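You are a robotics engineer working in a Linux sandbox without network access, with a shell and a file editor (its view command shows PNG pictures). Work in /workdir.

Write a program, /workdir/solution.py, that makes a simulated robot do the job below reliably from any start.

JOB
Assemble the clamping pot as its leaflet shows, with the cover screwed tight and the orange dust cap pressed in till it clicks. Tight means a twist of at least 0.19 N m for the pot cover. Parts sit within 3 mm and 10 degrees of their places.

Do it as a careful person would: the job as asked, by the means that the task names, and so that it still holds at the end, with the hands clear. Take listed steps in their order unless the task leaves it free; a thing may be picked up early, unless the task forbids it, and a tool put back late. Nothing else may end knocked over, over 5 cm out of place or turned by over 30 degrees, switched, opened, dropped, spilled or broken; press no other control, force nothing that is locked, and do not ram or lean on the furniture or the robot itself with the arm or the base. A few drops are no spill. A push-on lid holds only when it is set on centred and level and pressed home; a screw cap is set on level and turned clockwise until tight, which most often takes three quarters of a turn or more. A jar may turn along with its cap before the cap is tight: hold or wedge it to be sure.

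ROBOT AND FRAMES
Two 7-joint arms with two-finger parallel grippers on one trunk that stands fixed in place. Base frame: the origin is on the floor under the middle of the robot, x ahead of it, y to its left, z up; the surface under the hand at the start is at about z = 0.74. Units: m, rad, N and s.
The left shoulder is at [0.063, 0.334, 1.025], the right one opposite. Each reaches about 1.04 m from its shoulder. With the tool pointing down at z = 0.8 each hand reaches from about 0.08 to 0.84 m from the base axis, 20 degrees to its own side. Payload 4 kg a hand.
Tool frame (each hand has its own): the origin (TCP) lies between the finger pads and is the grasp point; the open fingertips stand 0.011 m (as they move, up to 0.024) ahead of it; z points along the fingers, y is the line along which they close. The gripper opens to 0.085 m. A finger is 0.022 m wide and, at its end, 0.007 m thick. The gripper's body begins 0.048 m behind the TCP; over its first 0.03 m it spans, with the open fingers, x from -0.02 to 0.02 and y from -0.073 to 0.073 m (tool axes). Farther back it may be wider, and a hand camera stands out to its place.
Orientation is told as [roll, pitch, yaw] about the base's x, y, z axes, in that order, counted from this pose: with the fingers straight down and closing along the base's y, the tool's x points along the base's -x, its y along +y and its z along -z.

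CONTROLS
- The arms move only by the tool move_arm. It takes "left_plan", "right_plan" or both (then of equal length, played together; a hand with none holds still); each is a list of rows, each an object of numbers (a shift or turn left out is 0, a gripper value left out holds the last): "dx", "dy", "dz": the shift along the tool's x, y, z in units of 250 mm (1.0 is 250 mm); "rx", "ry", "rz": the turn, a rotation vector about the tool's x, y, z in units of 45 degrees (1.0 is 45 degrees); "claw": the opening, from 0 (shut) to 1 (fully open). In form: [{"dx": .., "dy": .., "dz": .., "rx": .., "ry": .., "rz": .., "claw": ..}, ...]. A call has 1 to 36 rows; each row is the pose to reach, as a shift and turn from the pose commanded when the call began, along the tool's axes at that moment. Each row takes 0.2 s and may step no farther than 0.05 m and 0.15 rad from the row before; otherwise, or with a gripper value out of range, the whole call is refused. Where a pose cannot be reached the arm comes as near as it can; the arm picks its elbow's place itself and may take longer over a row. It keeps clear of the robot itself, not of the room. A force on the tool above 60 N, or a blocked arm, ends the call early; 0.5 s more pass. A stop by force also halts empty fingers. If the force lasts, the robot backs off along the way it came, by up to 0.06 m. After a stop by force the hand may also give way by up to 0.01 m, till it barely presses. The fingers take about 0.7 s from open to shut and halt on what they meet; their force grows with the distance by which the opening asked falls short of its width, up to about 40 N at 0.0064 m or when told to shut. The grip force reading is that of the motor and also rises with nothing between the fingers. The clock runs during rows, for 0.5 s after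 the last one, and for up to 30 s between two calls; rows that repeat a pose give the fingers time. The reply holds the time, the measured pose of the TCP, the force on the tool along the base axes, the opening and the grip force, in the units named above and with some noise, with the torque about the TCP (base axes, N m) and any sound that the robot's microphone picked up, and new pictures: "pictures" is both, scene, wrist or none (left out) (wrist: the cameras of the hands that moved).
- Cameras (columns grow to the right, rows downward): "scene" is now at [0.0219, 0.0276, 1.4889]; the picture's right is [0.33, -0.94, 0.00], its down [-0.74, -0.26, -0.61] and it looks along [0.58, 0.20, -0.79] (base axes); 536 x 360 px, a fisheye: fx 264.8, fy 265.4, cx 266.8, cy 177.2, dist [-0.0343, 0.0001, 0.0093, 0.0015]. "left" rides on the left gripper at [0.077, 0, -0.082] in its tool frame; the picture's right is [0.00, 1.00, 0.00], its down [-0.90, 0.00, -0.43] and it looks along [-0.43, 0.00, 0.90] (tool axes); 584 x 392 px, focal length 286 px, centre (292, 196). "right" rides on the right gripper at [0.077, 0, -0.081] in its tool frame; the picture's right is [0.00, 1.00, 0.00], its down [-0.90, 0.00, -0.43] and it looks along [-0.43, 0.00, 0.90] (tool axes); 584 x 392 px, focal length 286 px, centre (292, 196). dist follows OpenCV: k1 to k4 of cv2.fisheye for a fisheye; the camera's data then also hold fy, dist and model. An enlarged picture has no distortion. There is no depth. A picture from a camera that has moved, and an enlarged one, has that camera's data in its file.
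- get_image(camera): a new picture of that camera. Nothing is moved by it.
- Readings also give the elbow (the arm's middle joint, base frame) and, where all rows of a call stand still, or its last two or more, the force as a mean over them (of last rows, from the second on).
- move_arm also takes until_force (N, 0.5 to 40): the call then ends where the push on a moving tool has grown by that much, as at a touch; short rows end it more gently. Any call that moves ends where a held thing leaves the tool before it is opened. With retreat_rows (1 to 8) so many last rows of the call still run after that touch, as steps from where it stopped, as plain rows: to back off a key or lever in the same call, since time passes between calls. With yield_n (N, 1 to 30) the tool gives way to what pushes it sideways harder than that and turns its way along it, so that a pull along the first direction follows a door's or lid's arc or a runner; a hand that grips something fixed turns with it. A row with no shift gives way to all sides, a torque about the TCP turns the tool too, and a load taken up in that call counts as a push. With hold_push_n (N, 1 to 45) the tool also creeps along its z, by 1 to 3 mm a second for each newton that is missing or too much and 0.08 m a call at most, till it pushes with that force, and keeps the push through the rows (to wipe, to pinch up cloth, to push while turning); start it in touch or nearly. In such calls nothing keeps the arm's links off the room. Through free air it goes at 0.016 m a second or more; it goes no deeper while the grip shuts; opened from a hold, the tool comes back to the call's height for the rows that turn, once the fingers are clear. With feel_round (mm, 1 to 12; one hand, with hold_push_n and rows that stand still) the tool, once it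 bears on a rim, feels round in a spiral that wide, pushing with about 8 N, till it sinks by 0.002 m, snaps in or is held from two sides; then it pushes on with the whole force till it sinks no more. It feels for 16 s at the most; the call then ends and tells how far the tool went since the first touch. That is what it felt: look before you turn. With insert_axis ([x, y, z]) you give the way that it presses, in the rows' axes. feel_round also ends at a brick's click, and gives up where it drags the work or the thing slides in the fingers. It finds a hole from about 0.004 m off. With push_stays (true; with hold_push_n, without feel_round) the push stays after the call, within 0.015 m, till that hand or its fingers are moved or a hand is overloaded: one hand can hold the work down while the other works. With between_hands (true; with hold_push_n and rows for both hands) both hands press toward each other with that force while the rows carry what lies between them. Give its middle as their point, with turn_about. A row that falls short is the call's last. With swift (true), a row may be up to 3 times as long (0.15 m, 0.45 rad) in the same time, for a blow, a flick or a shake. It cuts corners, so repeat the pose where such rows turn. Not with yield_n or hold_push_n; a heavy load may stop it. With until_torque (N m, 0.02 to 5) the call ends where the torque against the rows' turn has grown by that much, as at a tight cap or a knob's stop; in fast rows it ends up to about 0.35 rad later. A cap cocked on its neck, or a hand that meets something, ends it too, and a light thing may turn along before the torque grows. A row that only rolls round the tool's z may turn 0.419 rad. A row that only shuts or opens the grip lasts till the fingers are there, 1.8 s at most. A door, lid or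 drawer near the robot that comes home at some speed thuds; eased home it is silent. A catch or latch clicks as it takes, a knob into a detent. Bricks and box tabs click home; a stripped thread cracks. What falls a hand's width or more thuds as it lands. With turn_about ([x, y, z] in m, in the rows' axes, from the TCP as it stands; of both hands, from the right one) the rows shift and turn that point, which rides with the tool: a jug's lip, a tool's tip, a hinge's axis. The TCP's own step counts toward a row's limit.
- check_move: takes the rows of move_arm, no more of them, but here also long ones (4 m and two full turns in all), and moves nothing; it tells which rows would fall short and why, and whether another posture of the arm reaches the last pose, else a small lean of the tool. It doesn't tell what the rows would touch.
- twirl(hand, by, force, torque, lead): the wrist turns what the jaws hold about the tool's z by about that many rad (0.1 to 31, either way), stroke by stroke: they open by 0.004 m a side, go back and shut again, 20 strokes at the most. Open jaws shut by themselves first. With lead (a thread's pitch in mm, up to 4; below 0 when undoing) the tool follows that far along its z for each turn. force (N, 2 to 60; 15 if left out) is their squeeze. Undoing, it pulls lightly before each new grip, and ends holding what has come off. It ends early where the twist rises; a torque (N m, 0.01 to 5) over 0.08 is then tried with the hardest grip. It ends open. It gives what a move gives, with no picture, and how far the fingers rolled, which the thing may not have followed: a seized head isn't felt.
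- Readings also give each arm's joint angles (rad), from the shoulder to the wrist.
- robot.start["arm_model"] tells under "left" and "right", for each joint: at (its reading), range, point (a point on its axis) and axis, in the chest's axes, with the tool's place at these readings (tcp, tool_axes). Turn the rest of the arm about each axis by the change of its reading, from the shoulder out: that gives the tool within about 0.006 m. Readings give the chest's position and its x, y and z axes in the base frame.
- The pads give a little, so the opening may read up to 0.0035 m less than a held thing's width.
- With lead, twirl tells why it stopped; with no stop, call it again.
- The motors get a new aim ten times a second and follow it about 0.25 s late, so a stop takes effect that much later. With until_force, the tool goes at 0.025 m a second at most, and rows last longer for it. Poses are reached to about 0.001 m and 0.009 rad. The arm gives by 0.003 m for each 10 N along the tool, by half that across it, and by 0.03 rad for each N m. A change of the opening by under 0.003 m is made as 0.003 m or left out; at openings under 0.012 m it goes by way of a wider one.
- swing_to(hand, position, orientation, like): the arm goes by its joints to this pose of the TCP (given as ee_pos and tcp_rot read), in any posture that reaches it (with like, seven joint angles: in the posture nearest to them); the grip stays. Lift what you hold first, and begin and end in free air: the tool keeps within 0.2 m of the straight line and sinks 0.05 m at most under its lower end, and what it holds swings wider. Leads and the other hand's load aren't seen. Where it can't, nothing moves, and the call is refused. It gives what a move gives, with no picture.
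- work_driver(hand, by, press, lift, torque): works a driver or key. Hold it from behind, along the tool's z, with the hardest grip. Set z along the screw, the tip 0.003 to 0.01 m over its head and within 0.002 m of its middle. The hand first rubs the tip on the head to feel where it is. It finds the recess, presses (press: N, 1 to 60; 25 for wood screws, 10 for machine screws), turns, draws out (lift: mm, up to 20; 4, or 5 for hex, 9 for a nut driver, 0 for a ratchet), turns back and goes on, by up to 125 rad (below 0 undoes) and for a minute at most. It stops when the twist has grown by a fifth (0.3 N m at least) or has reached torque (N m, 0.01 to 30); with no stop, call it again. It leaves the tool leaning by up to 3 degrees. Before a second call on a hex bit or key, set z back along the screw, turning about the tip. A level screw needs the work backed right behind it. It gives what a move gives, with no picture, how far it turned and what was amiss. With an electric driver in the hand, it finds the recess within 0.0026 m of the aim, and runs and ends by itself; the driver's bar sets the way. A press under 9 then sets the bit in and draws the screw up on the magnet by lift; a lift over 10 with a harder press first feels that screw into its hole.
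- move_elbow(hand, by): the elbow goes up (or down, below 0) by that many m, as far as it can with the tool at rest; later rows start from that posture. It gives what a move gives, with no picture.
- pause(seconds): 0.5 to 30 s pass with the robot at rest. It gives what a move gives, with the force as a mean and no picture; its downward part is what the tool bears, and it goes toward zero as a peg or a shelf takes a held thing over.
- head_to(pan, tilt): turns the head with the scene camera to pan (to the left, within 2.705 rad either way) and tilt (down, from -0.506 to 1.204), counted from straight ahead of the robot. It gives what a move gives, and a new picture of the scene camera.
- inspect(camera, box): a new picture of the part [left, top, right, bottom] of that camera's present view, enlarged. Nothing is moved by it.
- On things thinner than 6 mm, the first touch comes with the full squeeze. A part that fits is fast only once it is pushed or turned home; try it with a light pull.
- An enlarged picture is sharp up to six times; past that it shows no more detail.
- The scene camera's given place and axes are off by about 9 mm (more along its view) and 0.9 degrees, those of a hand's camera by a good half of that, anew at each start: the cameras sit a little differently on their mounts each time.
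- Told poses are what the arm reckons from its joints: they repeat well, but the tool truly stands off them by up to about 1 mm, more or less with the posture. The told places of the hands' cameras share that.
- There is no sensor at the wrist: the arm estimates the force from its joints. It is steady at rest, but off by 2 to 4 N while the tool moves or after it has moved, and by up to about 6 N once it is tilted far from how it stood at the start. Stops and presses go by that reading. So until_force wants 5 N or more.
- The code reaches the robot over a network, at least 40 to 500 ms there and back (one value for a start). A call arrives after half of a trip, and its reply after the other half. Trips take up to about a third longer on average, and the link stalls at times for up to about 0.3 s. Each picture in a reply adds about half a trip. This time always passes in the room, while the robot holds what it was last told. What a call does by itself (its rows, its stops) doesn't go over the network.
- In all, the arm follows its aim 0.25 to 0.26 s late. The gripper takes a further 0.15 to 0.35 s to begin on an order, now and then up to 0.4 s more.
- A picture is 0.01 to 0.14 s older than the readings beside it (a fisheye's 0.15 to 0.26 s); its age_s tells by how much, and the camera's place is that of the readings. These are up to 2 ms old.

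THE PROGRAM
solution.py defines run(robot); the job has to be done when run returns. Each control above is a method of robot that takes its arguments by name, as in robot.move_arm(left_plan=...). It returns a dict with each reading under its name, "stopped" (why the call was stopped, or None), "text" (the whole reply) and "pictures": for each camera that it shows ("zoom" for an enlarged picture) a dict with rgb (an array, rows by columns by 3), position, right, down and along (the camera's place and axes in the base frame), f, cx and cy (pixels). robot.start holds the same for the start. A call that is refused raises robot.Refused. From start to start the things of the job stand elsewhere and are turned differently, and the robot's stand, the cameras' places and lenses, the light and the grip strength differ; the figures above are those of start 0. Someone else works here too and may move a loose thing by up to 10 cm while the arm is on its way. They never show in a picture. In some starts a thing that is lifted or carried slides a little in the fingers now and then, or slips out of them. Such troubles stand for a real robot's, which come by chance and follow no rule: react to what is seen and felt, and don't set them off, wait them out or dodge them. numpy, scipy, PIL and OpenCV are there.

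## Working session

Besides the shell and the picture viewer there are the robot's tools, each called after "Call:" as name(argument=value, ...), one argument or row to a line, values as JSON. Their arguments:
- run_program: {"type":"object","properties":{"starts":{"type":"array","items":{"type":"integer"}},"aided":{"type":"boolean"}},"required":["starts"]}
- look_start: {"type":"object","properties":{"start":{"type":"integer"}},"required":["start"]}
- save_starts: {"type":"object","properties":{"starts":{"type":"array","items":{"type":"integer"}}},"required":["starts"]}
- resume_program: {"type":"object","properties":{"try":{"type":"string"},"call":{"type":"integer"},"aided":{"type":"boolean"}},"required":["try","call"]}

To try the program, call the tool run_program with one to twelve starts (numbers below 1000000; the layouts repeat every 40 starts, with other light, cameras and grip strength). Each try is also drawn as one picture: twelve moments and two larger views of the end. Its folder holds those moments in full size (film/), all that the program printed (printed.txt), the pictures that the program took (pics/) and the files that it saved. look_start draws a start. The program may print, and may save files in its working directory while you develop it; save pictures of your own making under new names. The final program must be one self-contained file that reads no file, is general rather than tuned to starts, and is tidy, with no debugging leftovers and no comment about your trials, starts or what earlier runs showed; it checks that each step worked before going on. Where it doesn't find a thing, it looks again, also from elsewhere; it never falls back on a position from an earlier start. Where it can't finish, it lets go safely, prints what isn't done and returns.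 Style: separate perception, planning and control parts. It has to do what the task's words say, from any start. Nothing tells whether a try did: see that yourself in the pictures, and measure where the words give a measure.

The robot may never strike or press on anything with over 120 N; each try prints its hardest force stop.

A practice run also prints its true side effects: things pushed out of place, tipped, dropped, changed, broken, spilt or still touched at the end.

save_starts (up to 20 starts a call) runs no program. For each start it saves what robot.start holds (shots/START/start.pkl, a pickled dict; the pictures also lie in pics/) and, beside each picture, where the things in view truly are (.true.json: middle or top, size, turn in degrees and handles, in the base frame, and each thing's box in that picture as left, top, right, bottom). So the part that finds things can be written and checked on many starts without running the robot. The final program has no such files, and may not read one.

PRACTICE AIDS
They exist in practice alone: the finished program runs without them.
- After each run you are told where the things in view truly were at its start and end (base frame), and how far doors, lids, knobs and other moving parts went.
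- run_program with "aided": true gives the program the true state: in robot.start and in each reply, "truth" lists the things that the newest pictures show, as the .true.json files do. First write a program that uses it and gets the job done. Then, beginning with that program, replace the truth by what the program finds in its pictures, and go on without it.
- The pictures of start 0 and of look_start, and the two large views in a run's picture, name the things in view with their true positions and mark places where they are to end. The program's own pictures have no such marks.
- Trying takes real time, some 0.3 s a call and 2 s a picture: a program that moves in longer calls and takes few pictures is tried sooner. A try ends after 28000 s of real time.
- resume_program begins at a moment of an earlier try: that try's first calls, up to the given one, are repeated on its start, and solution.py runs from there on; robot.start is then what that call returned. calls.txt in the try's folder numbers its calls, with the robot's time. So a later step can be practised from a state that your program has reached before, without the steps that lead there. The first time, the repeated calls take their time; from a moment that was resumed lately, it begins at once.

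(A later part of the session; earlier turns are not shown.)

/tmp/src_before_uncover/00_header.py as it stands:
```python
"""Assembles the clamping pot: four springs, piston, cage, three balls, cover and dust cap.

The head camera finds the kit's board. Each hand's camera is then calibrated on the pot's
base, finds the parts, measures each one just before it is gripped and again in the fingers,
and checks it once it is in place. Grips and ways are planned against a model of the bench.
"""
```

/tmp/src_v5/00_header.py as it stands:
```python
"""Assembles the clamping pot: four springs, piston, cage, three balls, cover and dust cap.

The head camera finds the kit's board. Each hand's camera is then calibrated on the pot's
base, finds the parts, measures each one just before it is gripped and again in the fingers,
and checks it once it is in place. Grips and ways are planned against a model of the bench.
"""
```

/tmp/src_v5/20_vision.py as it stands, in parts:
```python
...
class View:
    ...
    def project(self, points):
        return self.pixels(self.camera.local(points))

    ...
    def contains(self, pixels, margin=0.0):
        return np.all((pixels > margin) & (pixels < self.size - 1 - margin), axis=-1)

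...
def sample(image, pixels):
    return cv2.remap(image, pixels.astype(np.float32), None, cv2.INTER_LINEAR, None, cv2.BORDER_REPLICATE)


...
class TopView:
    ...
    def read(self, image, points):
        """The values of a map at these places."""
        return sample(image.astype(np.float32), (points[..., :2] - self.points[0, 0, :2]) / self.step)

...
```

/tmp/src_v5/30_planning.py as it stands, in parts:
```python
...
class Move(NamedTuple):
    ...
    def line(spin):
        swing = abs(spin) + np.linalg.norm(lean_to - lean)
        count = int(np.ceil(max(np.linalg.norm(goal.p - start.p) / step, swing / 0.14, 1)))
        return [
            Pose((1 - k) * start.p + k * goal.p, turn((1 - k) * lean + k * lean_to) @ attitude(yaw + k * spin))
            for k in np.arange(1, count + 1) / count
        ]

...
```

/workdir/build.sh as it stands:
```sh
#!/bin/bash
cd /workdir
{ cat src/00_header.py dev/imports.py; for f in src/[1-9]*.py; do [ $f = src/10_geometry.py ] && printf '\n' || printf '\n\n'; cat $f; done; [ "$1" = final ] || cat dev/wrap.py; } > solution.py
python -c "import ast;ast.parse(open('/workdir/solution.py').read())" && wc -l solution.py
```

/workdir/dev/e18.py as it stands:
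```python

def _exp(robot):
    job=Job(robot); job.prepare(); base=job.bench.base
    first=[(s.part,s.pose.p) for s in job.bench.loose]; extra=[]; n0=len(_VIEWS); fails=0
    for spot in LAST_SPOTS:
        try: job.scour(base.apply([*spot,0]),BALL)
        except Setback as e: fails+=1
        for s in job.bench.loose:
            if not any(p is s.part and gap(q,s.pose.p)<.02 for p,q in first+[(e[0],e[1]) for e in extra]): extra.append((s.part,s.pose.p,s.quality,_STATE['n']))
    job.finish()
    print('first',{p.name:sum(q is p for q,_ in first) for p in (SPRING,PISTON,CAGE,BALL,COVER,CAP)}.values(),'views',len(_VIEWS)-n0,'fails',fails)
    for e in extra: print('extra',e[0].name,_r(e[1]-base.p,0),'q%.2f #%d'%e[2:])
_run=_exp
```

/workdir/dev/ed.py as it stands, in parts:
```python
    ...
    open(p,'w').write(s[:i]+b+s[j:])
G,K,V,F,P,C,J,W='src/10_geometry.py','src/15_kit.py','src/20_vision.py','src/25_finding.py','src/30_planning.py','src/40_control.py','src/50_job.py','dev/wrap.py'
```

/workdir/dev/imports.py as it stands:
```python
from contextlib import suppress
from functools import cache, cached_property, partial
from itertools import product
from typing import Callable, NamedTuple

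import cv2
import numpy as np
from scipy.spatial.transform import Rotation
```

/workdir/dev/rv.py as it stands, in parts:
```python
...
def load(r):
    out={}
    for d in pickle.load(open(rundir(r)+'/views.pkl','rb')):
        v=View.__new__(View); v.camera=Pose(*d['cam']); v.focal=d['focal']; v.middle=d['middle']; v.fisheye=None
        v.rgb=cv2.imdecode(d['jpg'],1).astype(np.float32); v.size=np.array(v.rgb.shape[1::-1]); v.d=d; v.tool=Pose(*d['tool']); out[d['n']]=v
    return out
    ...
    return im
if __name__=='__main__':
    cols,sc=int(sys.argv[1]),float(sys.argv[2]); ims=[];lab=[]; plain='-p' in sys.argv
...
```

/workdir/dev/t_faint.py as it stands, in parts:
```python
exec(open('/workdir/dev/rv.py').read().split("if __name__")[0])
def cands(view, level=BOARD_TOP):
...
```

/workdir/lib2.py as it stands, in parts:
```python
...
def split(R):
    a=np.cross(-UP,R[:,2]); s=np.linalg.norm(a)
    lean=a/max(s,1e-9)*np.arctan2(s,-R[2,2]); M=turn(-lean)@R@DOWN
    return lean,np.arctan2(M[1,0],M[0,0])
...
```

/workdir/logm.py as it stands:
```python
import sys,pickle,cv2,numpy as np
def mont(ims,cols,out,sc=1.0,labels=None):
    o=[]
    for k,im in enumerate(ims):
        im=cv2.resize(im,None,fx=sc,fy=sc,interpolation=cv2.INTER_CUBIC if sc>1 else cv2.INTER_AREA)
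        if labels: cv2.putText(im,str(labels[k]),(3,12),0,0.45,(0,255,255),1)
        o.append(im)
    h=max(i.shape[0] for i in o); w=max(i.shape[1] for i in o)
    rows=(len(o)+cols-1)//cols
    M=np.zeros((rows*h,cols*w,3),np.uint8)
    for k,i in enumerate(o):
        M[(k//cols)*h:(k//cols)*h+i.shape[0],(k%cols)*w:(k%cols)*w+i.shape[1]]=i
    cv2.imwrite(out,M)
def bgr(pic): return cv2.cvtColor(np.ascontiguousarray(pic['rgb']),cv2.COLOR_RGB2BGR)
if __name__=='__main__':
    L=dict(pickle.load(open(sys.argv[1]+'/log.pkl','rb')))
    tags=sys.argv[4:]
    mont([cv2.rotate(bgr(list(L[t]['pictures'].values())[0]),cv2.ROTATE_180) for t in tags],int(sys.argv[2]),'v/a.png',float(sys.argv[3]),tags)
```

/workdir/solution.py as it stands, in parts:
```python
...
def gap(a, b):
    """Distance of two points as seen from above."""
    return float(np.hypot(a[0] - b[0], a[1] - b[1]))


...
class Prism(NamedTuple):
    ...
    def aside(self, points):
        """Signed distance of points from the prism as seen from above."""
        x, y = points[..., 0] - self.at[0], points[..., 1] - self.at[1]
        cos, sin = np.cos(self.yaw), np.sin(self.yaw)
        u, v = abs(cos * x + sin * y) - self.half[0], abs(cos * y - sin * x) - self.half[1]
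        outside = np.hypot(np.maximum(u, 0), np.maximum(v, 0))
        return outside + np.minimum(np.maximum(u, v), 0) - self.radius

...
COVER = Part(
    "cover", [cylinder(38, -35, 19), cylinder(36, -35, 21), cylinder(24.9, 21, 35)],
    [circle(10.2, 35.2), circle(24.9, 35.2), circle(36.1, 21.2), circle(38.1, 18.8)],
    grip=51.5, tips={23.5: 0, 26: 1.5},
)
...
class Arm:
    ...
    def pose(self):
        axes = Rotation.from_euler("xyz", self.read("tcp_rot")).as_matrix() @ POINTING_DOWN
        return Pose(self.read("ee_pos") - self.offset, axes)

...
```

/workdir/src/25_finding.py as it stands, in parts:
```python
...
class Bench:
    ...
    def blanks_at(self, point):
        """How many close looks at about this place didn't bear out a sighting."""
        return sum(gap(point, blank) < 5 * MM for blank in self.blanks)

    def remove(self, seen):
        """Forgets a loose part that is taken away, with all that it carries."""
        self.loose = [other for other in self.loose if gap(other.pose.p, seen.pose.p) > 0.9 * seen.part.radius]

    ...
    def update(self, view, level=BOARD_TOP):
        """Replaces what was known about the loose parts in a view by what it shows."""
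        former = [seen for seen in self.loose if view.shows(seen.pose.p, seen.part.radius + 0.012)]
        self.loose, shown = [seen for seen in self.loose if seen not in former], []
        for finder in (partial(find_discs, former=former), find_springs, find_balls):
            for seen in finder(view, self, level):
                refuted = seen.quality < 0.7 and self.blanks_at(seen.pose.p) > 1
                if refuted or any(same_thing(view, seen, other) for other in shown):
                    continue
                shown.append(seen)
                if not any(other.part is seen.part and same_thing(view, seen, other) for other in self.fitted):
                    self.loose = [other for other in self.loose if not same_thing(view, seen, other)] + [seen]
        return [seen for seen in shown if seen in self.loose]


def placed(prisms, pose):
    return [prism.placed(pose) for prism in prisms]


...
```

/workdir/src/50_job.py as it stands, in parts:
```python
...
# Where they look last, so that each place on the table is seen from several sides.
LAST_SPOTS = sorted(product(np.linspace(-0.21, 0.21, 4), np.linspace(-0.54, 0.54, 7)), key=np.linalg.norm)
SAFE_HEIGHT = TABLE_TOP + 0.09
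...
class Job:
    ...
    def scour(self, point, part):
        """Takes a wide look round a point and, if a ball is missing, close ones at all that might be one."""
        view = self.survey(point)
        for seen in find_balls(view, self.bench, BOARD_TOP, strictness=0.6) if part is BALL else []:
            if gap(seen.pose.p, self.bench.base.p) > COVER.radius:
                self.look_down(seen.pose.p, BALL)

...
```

```bash
cd /workdir && python dev/rv.py 3 0.75 88_380 127 187 88_394 77 89 115 169; grep -n "see" runs/088_start394/log.txt | sed -n 6,80p | cut -c1-170 | grep -n "482\|48[0-9]" 
```

```text
30:47: 274.2 #111   see pis[-40.9,332.3,10.7] q1.0 spr[17.9,193.1,11] q1.0 bal[-119.7,315.6,6] q0.6 bal[45.8,482.8,-2] q0.6
32:49: 282.4 #115   see bal[46.6,481.8,-2] q0.7
33:50: 285.7 #117   see cag[111.4,286.8,6.9] q1.0 pis[-39.8,332.1,11.5] q1.0 spr[17.1,192.8,11] q0.8 spr[84.4,362.6,3.1] q0.9 bal[45.4,482.3,-2] q0.6
34:51: 289.9 #119   see bal[46.1,482,-2] q0.8
44:65: 356.1 #147   see bal[46.2,481.7,-2] q0.5
47:68: 366.6 #153   see bal[46.5,481.5,-2] q0.7
49:72: 385.1 #161   see spr[84.6,362.2,3.1] q1.0 bal[99.9,632.2,-2] q0.5 bal[58.5,631.9,-2] q0.6 bal[45.7,480.8,-2] q0.5
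52:75: 396.2 #167   see bal[46.5,481.5,-2] q0.7
```

View /workdir/v/a.png

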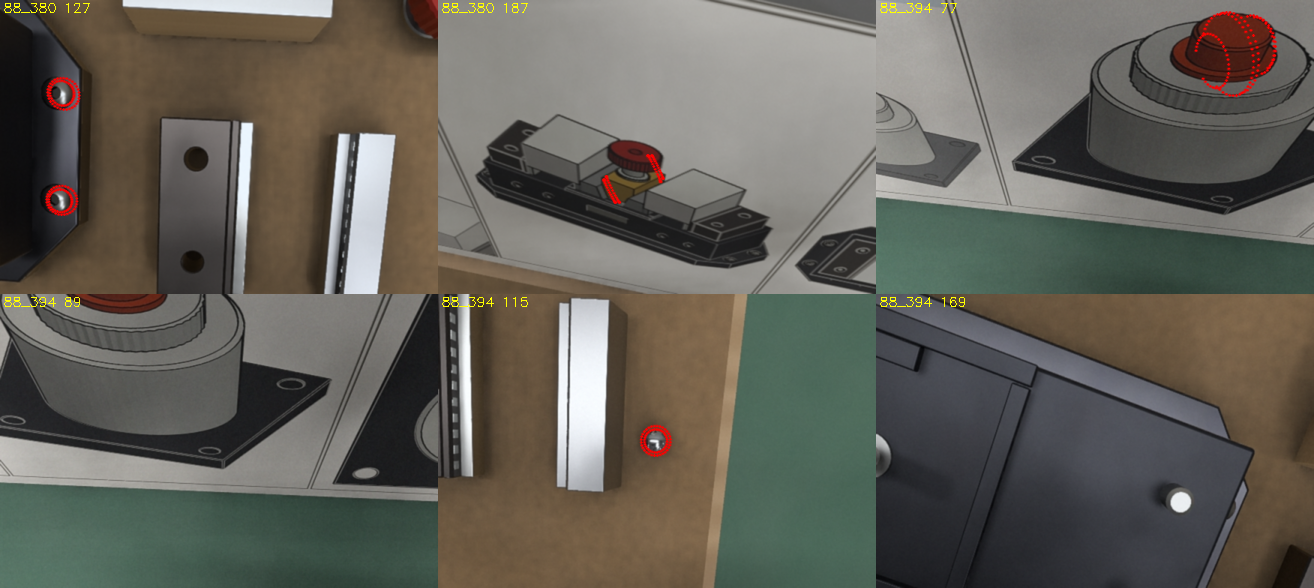

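```bash
cd /workdir && python - <<'EOF'
exec(open('/workdir/dev/rv.py').read().split("if __name__")[0])
V=load('88_380'); base=np.array([.6,-.18,.748])
W=np.zeros((800,1500,3),np.float32); N=np.zeros((800,1500,1),np.float32)+1e-6
x,y=np.meshgrid(.4-np.arange(800)*.001,.85-np.arange(1500)*.001,indexing='ij')
P=np.stack([x,y,0*x-.006],-1)+base
for n,v in V.items():
    if v.camera.p[2]>1.07:
        px=v.project(P); ok=v.contains(px)[...,None]; w=ok*np.exp(-(np.linalg.norm((px-v.size/2),axis=-1,keepdims=True)/50)**2/2)
        W+=sample(v.rgb,px)*w; N+=w
im=np.uint8(W/N)[...,::-1].copy()
for k in range(-6,9): cv2.putText(im,'%.1f'%(k/10),(int(850-k*100)-12,790),0,.45,(0,255,255),1); cv2.line(im,(850-k*100,760),(850-k*100,775),(0,255,255))
for k in range(-3,4): cv2.putText(im,'%.1f'%(k/10),(2,int(400-k*100)),0,.45,(0,255,255),1); cv2.line(im,(30,400-k*100),(45,400-k*100),(0,255,255))
cv2.imwrite('v/a.png',im)
EOF
```

```text
(no output)
```

View /workdir/v/a.png

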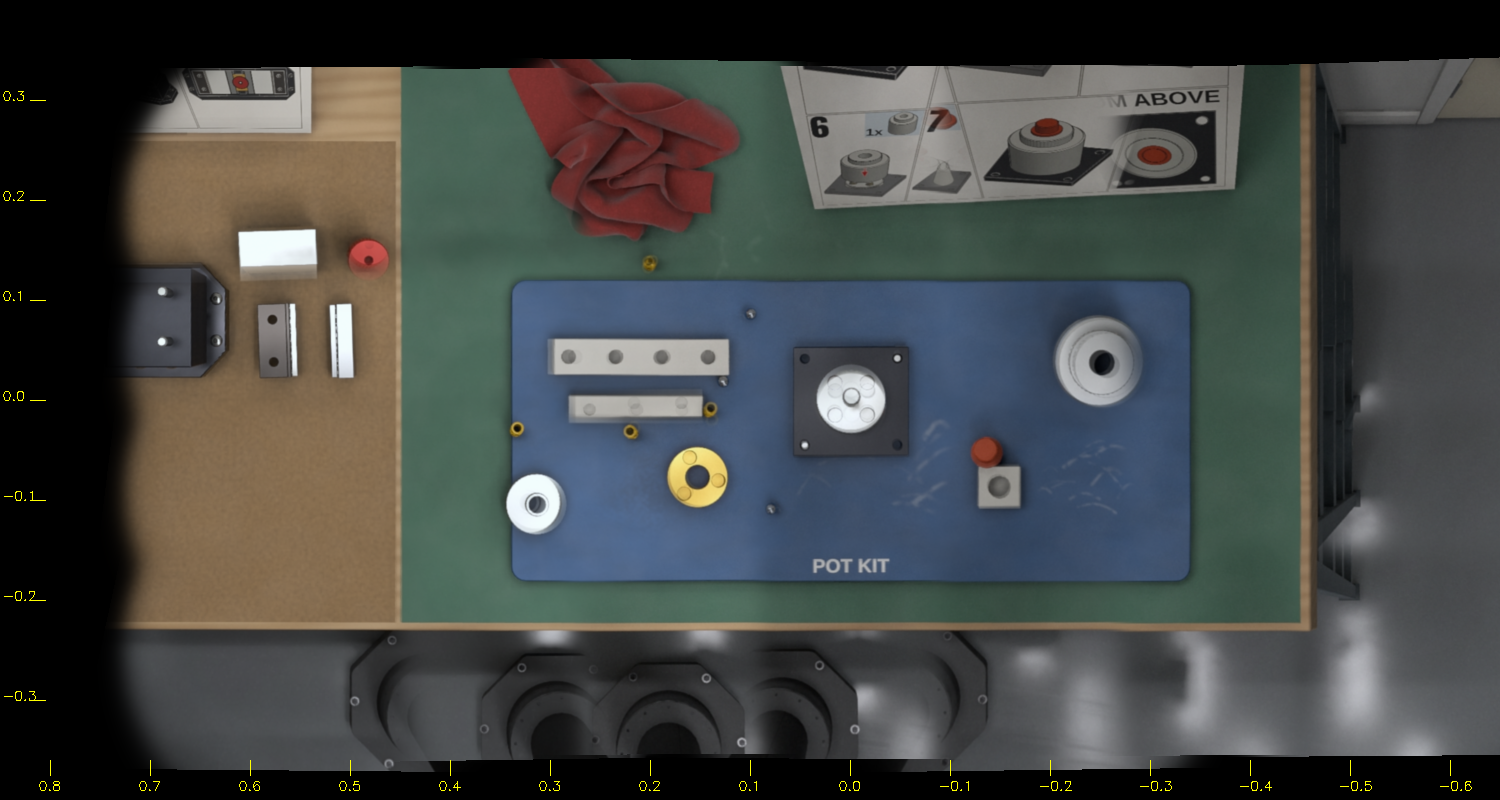

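```bash
cd /workdir && python - <<'EOF'
def sub(f,a,b):
    s=open(f).read(); assert s.count(a)==1,(f,a,s.count(a)); open(f,'w').write(s.replace(a,b))
f='src/25_finding.py'
sub(f,'''    def remove(self, seen):''','''    def is_false(self, seen):
        """Whether a sighting is a drawing on the leaflet, or a weak one that close looks have refuted."""
        drawn = any(wall.aside(seen.pose.p) < -0.01 for wall in placed(self.walls, self.base))
        return drawn or seen.quality < 0.7 and self.blanks_at(seen.pose.p) > 1

    def remove(self, seen):''')
sub(f,'''                refuted = seen.quality < 0.7 and self.blanks_at(seen.pose.p) > 1
                if refuted or any(''','''                if self.is_false(seen) or any(''')
f='src/50_job.py'
sub(f,'''LAST_SPOTS = sorted(product(np.linspace(-0.21, 0.21, 4), np.linspace(-0.54, 0.54, 7)), key=np.linalg.norm)''',
'''LAST_SPOTS = [(0.22, 0.18), (0.22, 0.36), *((x, y) for y in np.linspace(0.4, -0.32, 5) for x in (0.1, -0.02, -0.14))]''')
sub(f,'''            if gap(seen.pose.p, self.bench.base.p) > COVER.radius:''','''            if gap(seen.pose.p, point) < 0.12 and gap(seen.pose.p, self.bench.base.p) > COVER.radius:''')
EOF
./build.sh && cat dev/e18.py >> solution.py; for f in 10 11 12 13 14 15 16 17; do echo "== e$f"; head -c 1500 dev/e$f.py; done
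```

```text
2232 solution.py
== e10

def _run(robot):
    job=Job(robot); job.prepare()
    B=_STATE['B']; off=np.r_[(B-job.bench.base.p)[:2],0]
    hole=job.bench.base.apply([.045,.145,.012])
    job.use(job.arms[1]); arm=job.arm
    def tr():
        v=arm.look(hole,0.12); t=min((t for t in v.rec['truth'] if t['name']=='steel ball'),key=lambda t:gap(t['centre'],hole))
        b=t['centre']-off-hole; _STATE['out']=np.linalg.norm(b)>.006
        return 'b%s/%s'%(_r(b,0),t['tilt'])
    for yaw,d,beta,roll,st,down,lat in TRIALS:
        u=heading(yaw); R=attitude(yaw,np.radians(beta))@turn([np.radians(roll),0,0]); dz=0
        c=min((np.array([-.011,s*lat*MM,tip_ahead(0)]) for s in (-1,1)),key=lambda c:c@R[2])
        T=lambda a,z:Pose(hole+u*a*MM+UP*(z+dz)*MM,R)@Pose(-c)
        def E():
            e=arm.pose.apply(c)-hole; return np.array([e@u*1000,e[2]*1000-dz])
        try:
            job.travel(T(-11,15),0.); arm.go(T(-11,5)); arm.home_in(T(-11,5)); arm.feel_to(T(0,-5).p[2],.7*MM,6); dz=(arm.pose.p[2]-T(0,0).p[2])*1000
            al=np.radians(max(beta,28)); k=np.array([np.cos(al/2),-np.sin(al/2)])*d
            arm.play([T(-11,0)]*2); arm.play(between(arm.reach,arm.aim,T(-6+d,-2.5),1*MM)); arm.play(between(arm.reach,arm.aim,T(-6+d,-down),1.5*MM)+[T(-6+d,-down)]*2,swift=False); F=np.round(arm.read('ft_force')[2])
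            e=E(); step=np.array([np.sin(al),1+np.cos(al)]); top=e+2.0*step; piv=top+11.5*k/d
            path=[e+k+h*step for h in np.arange(0,2.01,.1)]+[piv+(11.5-d)*np.array([-np.cos(a),np.sin== e11

def _run(robot):
    job=Job(robot); job.prepare()
    B=_STATE['B']; off=np.r_[(B-job.bench.base.p)[:2],0]
    hole=job.bench.base.apply([.045,.145,.012])
    job.use(job.arms[1]); arm=job.arm
    def tr():
        v=arm.look(hole,0.12); t=min((t for t in v.rec['truth'] if t['name']=='steel ball'),key=lambda t:gap(t['centre'],hole))
        b=t['centre']-off-hole; _STATE['out']=np.linalg.norm(b)>.006
        return 'b%s/%s'%(_r(b,0),t['tilt'])
    for yaw,d,beta,roll,st,down,lat in TRIALS:
        u=heading(yaw); R=attitude(yaw,np.radians(beta))@turn([np.radians(roll),0,0]); dz=0
        c=min((np.array([-.011,s*lat*MM,tip_ahead(0)]) for s in (-1,1)),key=lambda c:c@R[2])
        T=lambda a,z:Pose(hole+u*a*MM+UP*(z+dz)*MM,R)@Pose(-c)
        def E():
            e=arm.pose.apply(c)-hole; return np.array([e@u*1000,e[2]*1000-dz])
        try:
            job.travel(T(-11,15),0.); arm.go(T(-11,5)); arm.home_in(T(-11,5)); arm.feel_to(T(0,-5).p[2],.7*MM,6); dz=(arm.pose.p[2]-T(0,0).p[2])*1000
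            al=np.radians(max(beta,28)); k=np.array([np.cos(al/2),-np.sin(al/2)])*d
            arm.play([T(-11,0)]*2); arm.play(between(arm.reach,arm.aim,T(-6+d,-2.5),1*MM)); arm.play(between(arm.reach,arm.aim,T(-6+d,-down),1.5*MM)+[T(-6+d,-down)]*2,swift=False); F=np.round(arm.read('ft_force')[2])
            e=E(); step=np.array([np.sin(al),1+np.cos(al)]); top=e+2.0*step; piv=top+11.5*k/d
            path=[e+k+h*step for h in np.arange(0,2.01,.1)]+[piv+(11.5-d)*np.array([-np.cos(a),np.sin== e12

def _run(robot):
    job=Job(robot); job.prepare(); job.fit_springs(); job.fit_piston(); job.fit_cage()
    B=_STATE['B']; off=np.r_[(B-job.bench.base.p)[:2],0]
    seen=min((s for s in job.bench.loose if s.part is BALL),key=lambda s:gap(s.pose.p,[.592,.096]))
    holes=[job.bench.base.apply([.045,.145+.045*k,.012]) for k in range(4)]; hole=min(holes,key=lambda h:gap(h,seen.pose.p))
    solids=job.bench.solids(without=seen)
    def ball(arm):
        v=arm.look(hole,0.08); c=[t for t in v.rec['truth'] if t['name']=='steel ball']
        if not c: return None
        return np.round((min(c,key=lambda t:gap(t['centre'],hole))['centre']-off-hole)*1000,0).tolist()
    HP=hand_points(.02,.011); HP=HP[HP[:,2]<-.005]
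    for pitch in PITCH:
        def T(yaw,s,z): # lowest corner z mm over the rack top, s mm beyond the ball
            return Pose(hole-heading(yaw)*s*MM+UP*z*MM,attitude(yaw,np.radians(pitch)))@Pose([11*MM,0,-tip_ahead(.011)])
        opts=[(a.reach.strain(T(y,4,0)),float(clearance(solids,[T(y,4,0)],HP,.012)[0]),a.side,y) for a in job.arms for y in YAWS]
        opts=sorted((o for o in opts if np.isfinite(o[0]) and o[1]>.001),key=lambda o:o[0]-o[1]*1000)
        if not opts: _b.print('p',pitch,'none'); continue
        _,_,side,yaw=opts[0]; arm=[a for a in job.arms if a.side==side][0]; job.use(arm)
        _b.print('\np',pitch,side,round(np.degrees(yaw)),np.round(opts[0][:2],3))
        try:
          for s,w,press in TRIALS:
            job.travel(T(yaw,s,30),.02);== e13

def _run(robot):
    r=robot.r; st=r.start
    class S: pass
    o=r.pause(seconds=.5)
    def P(o): return Pose(o['left_ee_pos'],Rotation.from_euler('xyz',o['left_tcp_rot']).as_matrix()@POINTING_DOWN)
    p0=P(o); _b.print(np.round(p0.p,4),np.round(p0.R,2).tolist())
    for k in range(8):
        o=r.inspect(camera='left',box=[170,150,414,314]); t=[t for t in o.get('truth',[]) if t['name']=='steel ball' and t['centre'][0]>.65]
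        _b.print(k,np.round(P(o).p*1000,1) if 'left_ee_pos' in o else '',[x['centre'] for x in t])
        d=p0.R.T@np.array([.005,0,0])/.25
        if k<7: o=r.move_arm(left_plan=[dict(dx=d[0]*f,dy=d[1]*f,dz=d[2]*f) for f in (.5,1)])
== e14

def plan_unc(bench, arms, seen, back=8, up=16):
    ahead, options = bearing(seen.way_in), []
    for lean, arm, side in product(np.arange(0.2, 0.8, 0.1), arms, (-1, 1)):
        axes = turn(-lean * heading(ahead + np.pi / 2)) @ attitude(ahead + side * np.pi / 2)
        pinch = Pose(seen.pose.p - back * MM * heading(ahead) + (up-6) * MM * UP, axes) @ Pose([0, 0, -tip_ahead(0.0)])
        drawn = pinch.shifted(0.045 * heading(ahead) + 0.025 * UP)
        options.append((arm.reach.strain(drawn) + 2*lean, lean, arm, pinch, drawn))
    return min(options, key=lambda o: o[0])[1:]
def _run(robot):
    job,seen=restore(robot); P=seen.pose.p
    lean,arm,tool,drawn=plan_unc(job.bench,job.arms,seen); job.use(arm)
    job.travel(tool.raised(.06),.045)
    _b.print(lean,arm.side,'feel',arm.feel_to(tool.p[2],3*MM,8),_r(arm.pose.p-tool.p),end=' ')
    arm.set_fingers(0.); _b.print('w',arm.width,end=' ')
    arm.go(tool.shifted(-.018*unit(seen.way_in)),.003)
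    arm.go(arm.aim.at_height(drawn.p[2]),.005); arm.go(drawn,.005); arm.feel_to(tool.p[2]+.005,3*MM,8)
    arm.look(P,.16)
    arm.set_fingers(.025); arm.rise(.05)
    v,found=job.look_down(P,BALL); _b.print([(_r(s.pose.p-P),s.quality) for s in found],[k['n'] for k in _VIEWS])
    job.withdraw()
== e15

def _run(robot):
    job,_=restore(robot); job.bench.fitted=[]
    for spot in NEAR_SPOTS[2:]: job.survey(job.bench.base.apply([*spot,0]))
    job.fit_springs(); job.withdraw()
== e16

def _run(robot):
    job,_=restore(robot); P=job.bench.base.apply([.139,.192,-.002]); job.look_down(P,BALL)
    job.attempt(lambda:job.bring(BALL,job.bench.base@Pose([-.1,.1,.006])),tries=8); job.withdraw()
== e17

def _run(robot):
    job,seen=restore(robot); P=seen.pose.p; yaw=job.bench.base.yaw
    arm,(pinch,*way)=plan_uncovering(job.bench,job.arms,P,yaw); job.use(arm)
    job.travel(pinch.raised(.06),CLOTH_OPENING)
    def where(tag):
        o=robot.r.get_image(camera='left'); t=[t for t in o.get('truth',[]) if t['name']=='steel ball' and t['centre'][0]>.62]
        _b.print(tag,[_r(x['centre']-P,0) for x in t],'w%.0f'%(arm.width*1000),end='; ')
        arm.look(P,.2)
    where('a')
    arm.feel_to(pinch.p[2],3*MM,8); where('b')
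    for w in np.arange(CLOTH_OPENING-.003,.011,-.003):
        arm.play([arm.aim.at_height(arm.pose.p[2])],w)
        if round(w*1000)%9==0: where('c')
    arm.set_fingers(0.); where('d')
    for pose in way:
        arm.play(between(arm.reach, arm.aim, pose, 4 * MM), until_force=12); where('e')
    arm.set_fingers(CLOTH_OPENING / 2); arm.rise(.05); where('f')
    v,found=job.look_down(P-.035*heading(yaw),BALL); _b.print([(_r(s.pose.p-P),s.quality) for s in found],[k['n'] for k in _VIEWS])
    job.withdraw()
```

Call:
run_program(
  starts=[394,385,386,387,388,389],
)

```text
start 394: the program ran to its end; ended at 215 s after 93 calls; force stops 0; side effects: none; picture: runs/089_start394/film.png
truly, at the start (base frame, m): die spring middle [0.667, 0.113, 0.759], turned -58.0 degrees; die spring middle [0.588, 0.03, 0.759], turned 128.0 degrees; die spring middle [0.5, -0.009, 0.759], turned -178.0 degrees; die spring middle [0.734, 0.282, 0.751], turned -123.0 degrees; pot piston middle [0.609, 0.252, 0.756], turned -155.0 degrees; ball cage middle [0.761, 0.206, 0.753], turned -22.0 degrees; steel ball middle [0.553, 0.06, 0.754], turned -84.0 degrees; steel ball middle [0.531, 0.236, 0.754], turned 135.0 degrees; steel ball middle [0.696, 0.402, 0.746], turned 0.0 degrees; pot cover middle [0.649, -0.368, 0.783], turned 47.0 degrees; dust cap middle [0.528, -0.229, 0.759], turned -139.0 degrees; pot kit board middle [0.62, -0.08, 0.75], turned -90.0 degrees; clamping pot base middle [0.65, -0.08, 0.772], turned -90.0 degrees; sliding jaw middle [0.71, 0.428, 0.751], turned 92.0 degrees; fixed jaw middle [0.71, 0.492, 0.751], turned 92.0 degrees; clamping knob middle [0.797, 0.408, 0.758], turned -90.0 degrees
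truly, at the end (base frame, m): die spring middle [0.667, 0.113, 0.759], turned -58.0 degrees; die spring middle [0.588, 0.03, 0.759], turned 128.0 degrees; die spring middle [0.5, -0.009, 0.759], turned -178.0 degrees; die spring middle [0.734, 0.282, 0.751], turned -123.0 degrees; pot piston middle [0.609, 0.252, 0.756], turned -155.0 degrees; ball cage middle [0.761, 0.206, 0.753], turned -22.0 degrees; steel ball middle [0.553, 0.06, 0.754], turned -84.0 degrees; steel ball middle [0.531, 0.236, 0.754], turned 135.0 degrees; steel ball middle [0.696, 0.402, 0.746], turned 0.0 degrees; pot cover middle [0.649, -0.368, 0.783], turned 47.0 degrees; dust cap middle [0.528, -0.229, 0.759], turned -139.0 degrees
first; extra

start 385: the program ran to its end; ended at 183 s after 91 calls; force stops 0; side effects: none; picture: runs/089_start385/film.png
truly, at the start (base frame, m): die spring middle [0.713, 0.296, 0.759], turned -129.0 degrees; die spring middle [0.59, 0.227, 0.759], turned -114.0 degrees; die spring middle [0.533, 0.208, 0.759], turned -165.0 degrees; pot piston middle [0.556, 0.281, 0.756], turned 104.0 degrees; ball cage middle [0.539, 0.077, 0.753], turned -152.0 degrees; steel ball middle [0.679, 0.288, 0.754], turned 76.0 degrees; steel ball middle [0.767, 0.179, 0.754], turned -105.0 degrees; steel ball middle [0.54, 0.154, 0.754], turned 44.0 degrees; pot cover middle [0.692, -0.273, 0.783], turned -159.0 degrees; dust cap middle [0.551, -0.283, 0.759], turned 45.0 degrees; clamping pot base middle [0.65, -0.03, 0.772], turned -90.0 degrees; pot kit board middle [0.62, -0.03, 0.75], turned -90.0 degrees; sliding jaw middle [0.71, 0.478, 0.751], turned 92.0 degrees; fixed jaw middle [0.71, 0.542, 0.751], turned 92.0 degrees; clamping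 knob middle [0.797, 0.458, 0.758], turned -90.0 degrees; aluminium billet middle [0.801, 0.54, 0.757], turned 2.0 degrees
truly, at the end (base frame, m): die spring middle [0.713, 0.296, 0.759], turned -129.0 degrees; die spring middle [0.59, 0.227, 0.759], turned -114.0 degrees; die spring middle [0.533, 0.208, 0.759], turned -165.0 degrees; pot piston middle [0.556, 0.281, 0.756], turned 104.0 degrees; ball cage middle [0.539, 0.077, 0.753], turned -152.0 degrees; steel ball middle [0.679, 0.288, 0.754], turned 76.0 degrees; steel ball middle [0.54, 0.154, 0.754], turned 44.0 degrees; pot cover middle [0.692, -0.273, 0.783], turned -159.0 degrees; dust cap middle [0.551, -0.283, 0.759], turned 45.0 degrees
first

start 386: the program ran to its end; ended at 184 s after 89 calls; force stops 0; side effects: none; picture: runs/089_start386/film.png
truly, at the start (base frame, m): die spring middle [0.664, 0.181, 0.759], turned 81.0 degrees; die spring middle [0.671, 0.367, 0.751], turned -137.0 degrees; die spring middle [0.836, 0.171, 0.751], turned -127.0 degrees; die spring middle [0.837, 0.26, 0.751], turned -172.0 degrees; pot piston middle [0.634, 0.244, 0.756], turned -99.0 degrees; ball cage middle [0.74, 0.367, 0.752], turned 58.0 degrees; steel ball middle [0.561, 0.091, 0.754], turned 119.0 degrees; steel ball middle [0.692, 0.179, 0.766], turned 146.0 degrees; steel ball middle [0.624, 0.326, 0.754], turned 116.0 degrees; pot cover middle [0.73, -0.232, 0.783], turned -35.0 degrees; dust cap middle [0.535, -0.104, 0.759], turned -12.0 degrees; pot kit board middle [0.67, 0.02, 0.75], turned -90.0 degrees; clamping pot base middle [0.7, 0.02, 0.772], turned -90.0 degrees; sliding jaw middle [0.76, 0.528, 0.751], turned 92.0 degrees
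truly, at the end (base frame, m): die spring middle [0.664, 0.181, 0.759], turned 81.0 degrees; die spring middle [0.671, 0.367, 0.751], turned -137.0 degrees; die spring middle [0.836, 0.171, 0.751], turned -127.0 degrees; die spring middle [0.837, 0.26, 0.751], turned -172.0 degrees; pot piston middle [0.634, 0.244, 0.756], turned -99.0 degrees; ball cage middle [0.74, 0.367, 0.752], turned 58.0 degrees; steel ball middle [0.561, 0.091, 0.754], turned 119.0 degrees; steel ball middle [0.692, 0.179, 0.766], turned 146.0 degrees; steel ball middle [0.624, 0.326, 0.754], turned 116.0 degrees; pot cover middle [0.73, -0.232, 0.783], turned -35.0 degrees; dust cap middle [0.535, -0.104, 0.759], turned -12.0 degrees
first

start 387: the program ran to its end; ended at 202 s after 91 calls; force stops 0; side effects: none; picture: runs/089_start387/film.png
truly, at the start (base frame, m): die spring middle [0.411, 0.082, 0.759], turned -113.0 degrees; die spring middle [0.664, 0.006, 0.759], turned 41.0 degrees; die spring middle [0.511, -0.039, 0.759], turned 79.0 degrees; die spring middle [0.625, 0.231, 0.751], turned -16.0 degrees; pot piston middle [0.652, 0.166, 0.756], turned -32.0 degrees; ball cage middle [0.473, 0.223, 0.751], turned 105.0 degrees; steel ball middle [0.422, 0.122, 0.754], turned -124.0 degrees; steel ball middle [0.608, 0.035, 0.766], turned 101.0 degrees; steel ball middle [0.675, 0.068, 0.746], turned -102.0 degrees; pot cover middle [0.393, -0.247, 0.783], turned -118.0 degrees; dust cap middle [0.416, -0.354, 0.759], turned -145.0 degrees; clamping pot base middle [0.55, -0.13, 0.772], turned -90.0 degrees; pot kit board middle [0.52, -0.13, 0.75], turned -90.0 degrees; sliding jaw middle [0.61, 0.378, 0.751], turned 92.0 degrees; clamping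 knob middle [0.697, 0.358, 0.758], turned -90.0 degrees; fixed jaw middle [0.61, 0.442, 0.751], turned 92.0 degrees
truly, at the end (base frame, m): die spring middle [0.411, 0.082, 0.759], turned -113.0 degrees; die spring middle [0.664, 0.006, 0.759], turned 41.0 degrees; die spring middle [0.511, -0.039, 0.759], turned 79.0 degrees; die spring middle [0.625, 0.231, 0.751], turned -16.0 degrees; pot piston middle [0.652, 0.166, 0.756], turned -32.0 degrees; ball cage middle [0.473, 0.223, 0.751], turned 105.0 degrees; steel ball middle [0.422, 0.122, 0.754], turned -124.0 degrees; steel ball middle [0.608, 0.035, 0.766], turned 101.0 degrees; steel ball middle [0.675, 0.068, 0.746], turned -102.0 degrees; pot cover middle [0.393, -0.247, 0.783], turned -118.0 degrees; dust cap middle [0.416, -0.354, 0.759], turned -145.0 degrees; fixed jaw middle [0.61, 0.442, 0.751], turned 92.0 degrees; sliding jaw middle [0.61, 0.378, 0.751], turned 92.0 degrees
first

start 388: the program ran to its end; ended at 212 s after 95 calls; force stops 0; side effects: none; picture: runs/089_start388/film.png
truly, at the start (base frame, m): die spring middle [0.677, 0.139, 0.751], turned -165.0 degrees; die spring middle [0.625, 0.26, 0.759], turned 154.0 degrees; die spring middle [0.49, 0.304, 0.759], turned 168.0 degrees; die spring middle [0.511, 0.25, 0.759], turned -77.0 degrees; pot piston middle [0.562, 0.389, 0.748], turned 151.0 degrees; ball cage middle [0.46, 0.165, 0.753], turned -70.0 degrees; steel ball middle [0.593, 0.33, 0.754], turned 6.0 degrees; steel ball middle [0.522, 0.245, 0.754], turned 1.0 degrees; steel ball middle [0.513, 0.105, 0.754], turned 157.0 degrees; pot cover middle [0.458, -0.19, 0.783], turned -35.0 degrees; dust cap middle [0.359, -0.123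, 0.754], turned 38.0 degrees; sliding jaw middle [0.61, 0.528, 0.751], turned 92.0 degrees; pot kit board middle [0.52, 0.02, 0.75], turned -90.0 degrees; clamping knob middle [0.697, 0.508, 0.758], turned -90.0 degrees; clamping pot base middle [0.55, 0.02, 0.772], turned -90.0 degrees; fixed jaw middle [0.61, 0.592, 0.751], turned 92.0 degrees
truly, at the end (base frame, m): die spring middle [0.677, 0.139, 0.751], turned -165.0 degrees; die spring middle [0.625, 0.26, 0.759], turned 154.0 degrees; die spring middle [0.49, 0.304, 0.759], turned 168.0 degrees; die spring middle [0.511, 0.25, 0.759], turned -77.0 degrees; pot piston middle [0.562, 0.389, 0.748], turned 151.0 degrees; ball cage middle [0.46, 0.165, 0.753], turned -70.0 degrees; steel ball middle [0.593, 0.33, 0.754], turned 6.0 degrees; steel ball middle [0.522, 0.245, 0.754], turned 1.0 degrees; steel ball middle [0.513, 0.105, 0.754], turned 157.0 degrees; pot cover middle [0.458, -0.19, 0.783], turned -35.0 degrees; dust cap middle [0.359, -0.123, 0.754], turned 38.0 degrees; fixed jaw middle [0.61, 0.592, 0.751], turned 92.0 degrees; sliding jaw middle [0.61, 0.528, 0.751], turned 92.0 degrees
first

start 389: the program ran to its end; ended at 219 s after 95 calls; force stops 0; side effects: none; picture: runs/089_start389/film.png
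truly, at the start (base frame, m): die spring middle [0.434, 0.2, 0.759], turned 36.0 degrees; die spring middle [0.42, 0.238, 0.759], turned -41.0 degrees; die spring middle [0.594, 0.322, 0.746], turned 179.0 degrees; die spring middle [0.552, 0.293, 0.759], turned -150.0 degrees; pot piston middle [0.656, 0.321, 0.754], turned 108.0 degrees; ball cage middle [0.477, 0.135, 0.753], turned 96.0 degrees; steel ball middle [0.634, 0.104, 0.754], turned 76.0 degrees; steel ball middle [0.493, 0.27, 0.754], turned 102.0 degrees; steel ball middle [0.408, 0.107, 0.754], turned 159.0 degrees; pot cover middle [0.567, -0.147, 0.783], turned -109.0 degrees; dust cap middle [0.476, -0.212, 0.761], turned -79.0 degrees; sliding jaw middle [0.61, 0.478, 0.751], turned 92.0 degrees; clamping knob middle [0.697, 0.458, 0.758], turned -90.0 degrees; fixed jaw middle [0.61, 0.542, 0.751], turned 92.0 degrees; aluminium billet middle [0.701, 0.54, 0.757], turned 2.0 degrees; clamping pot base middle [0.55, -0.03, 0.772], turned -90.0 degrees
truly, at the end (base frame, m): die spring middle [0.434, 0.2, 0.759], turned 36.0 degrees; die spring middle [0.42, 0.238, 0.759], turned -41.0 degrees; die spring middle [0.594, 0.322, 0.746], turned 179.0 degrees; die spring middle [0.552, 0.293, 0.759], turned -150.0 degrees; pot piston middle [0.656, 0.321, 0.754], turned 108.0 degrees; ball cage middle [0.477, 0.135, 0.753], turned 96.0 degrees; steel ball middle [0.634, 0.104, 0.754], turned 76.0 degrees; steel ball middle [0.493, 0.27, 0.754], turned 102.0 degrees; steel ball middle [0.408, 0.107, 0.754], turned 159.0 degrees; pot cover middle [0.567, -0.147, 0.783], turned -109.0 degrees; dust cap middle [0.476, -0.212, 0.761], turned -79.0 degrees; fixed jaw middle [0.61, 0.542, 0.751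], turned 92.0 degrees; sliding jaw middle [0.61, 0.478, 0.751], turned 92.0 degrees
first
```

```bash
cd /workdir && for d in runs/089_*; do echo $d; grep ">>" $d/log.txt | cut -c1-140; done
```

```text
runs/089_start385
 183.3 #91 >> first dict_values([4, 1, 1, 3, 1, 1]) views 24 fails 0
runs/089_start386
 184.1 #89 >> first dict_values([4, 1, 1, 3, 1, 1]) views 23 fails 0
runs/089_start387
 201.9 #91 >> first dict_values([4, 1, 1, 3, 1, 1]) views 24 fails 0
runs/089_start388
 212.3 #95 >> first dict_values([4, 1, 1, 3, 1, 1]) views 26 fails 0
runs/089_start389
 218.6 #95 >> first dict_values([4, 1, 1, 3, 1, 1]) views 26 fails 0
runs/089_start394
 214.6 #93 >> first dict_values([4, 1, 1, 2, 1, 1]) views 25 fails 0
 214.6 #93 >> extra ball [46.0, 482.0, -2.0] q0.73 #47
```

```bash
cd /workdir && ./build.sh final && awk 'length>120' solution.py; md5sum solution.py; cp solution.py /tmp/final_v6.py; diff /tmp/final_v5.py solution.py
```

```text
2150 solution.py
12608602216302efef56659ea70e5b6e  solution.py
727a728,732
>     def is_false(self, seen):
>         """Whether a sighting is a drawing on the leaflet, or a weak one that close looks have refuted."""
>         drawn = any(wall.aside(seen.pose.p) < -0.01 for wall in placed(self.walls, self.base))
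>         return drawn or seen.quality < 0.7 and self.blanks_at(seen.pose.p) > 1
> 
768,769c773
<                 refuted = seen.quality < 0.7 and self.blanks_at(seen.pose.p) > 1
<                 if refuted or any(same_thing(view, seen, other) for other in shown):
---
>                 if self.is_false(seen) or any(same_thing(view, seen, other) for other in shown):
902,903c906,907
< def find_balls(view, bench, level):
<     """Finds the balls: a glint in the middle of a grey, round patch."""
---
> def find_balls(view, bench, level, strictness=1.0):
>     """Finds the balls: a glint in the middle of a grey, round patch. Less strictness lets doubtful ones pass."""
908,909c912,913
<     rounded = cv2.dilate(top.ring_likeness([4.6 * MM, 6 * MM], 0.5 * MM), np.ones((7, 7))) > 0.33
<     grey = (top.mean(has_colour(top.rgb, GREY), 1.5 * MM, 3.2 * MM) > 0.85) & (glint > 120)
---
>     rounded = cv2.dilate(top.ring_likeness([4.6 * MM, 6 * MM], 0.5 * MM), np.ones((7, 7))) > 0.33 * strictness
>     grey = (top.mean(has_colour(top.rgb, GREY), 1.5 * MM, 3.2 * MM) > 0.85 * strictness) & (glint > 120 * strictness)
912c916
<     for point in top.peaks((glint - around) / (glint + 30) * rounded * grey, 0.17, 8 * MM):
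---
>     for point in top.peaks((glint - around) / (glint + 30) * rounded * grey, 0.17 * strictness, 8 * MM):
916c920
<             if quality > 0.35:
---
>             if quality > 0.35 * strictness:
1664a1669,1670
> # Where they look last, so that each place on the table is seen from several sides.
> LAST_SPOTS = [(0.22, 0.18), (0.22, 0.36), *((x, y) for y in np.linspace(0.4, -0.32, 5) for x in (0.1, -0.02, -0.14))]
1744a1751,1757
>     def scour(self, point, part):
>         """Takes a wide look round a point and, if a ball is missing, close ones at all that might be one."""
>         view = self.survey(point)
>         for seen in find_balls(view, self.bench, BOARD_TOP, strictness=0.6) if part is BALL else []:
>             if gap(seen.pose.p, point) < 0.12 and gap(seen.pose.p, self.bench.base.p) > COVER.radius:
>                 self.look_down(seen.pose.p, BALL)
> 
1749a1763
>         last_spots = [base.apply([*spot, 0]) for spot in LAST_SPOTS]
1755a1770,1772
>             elif last_spots:
>                 with suppress(Setback):
>                     self.scour(last_spots.pop(0), part)
```

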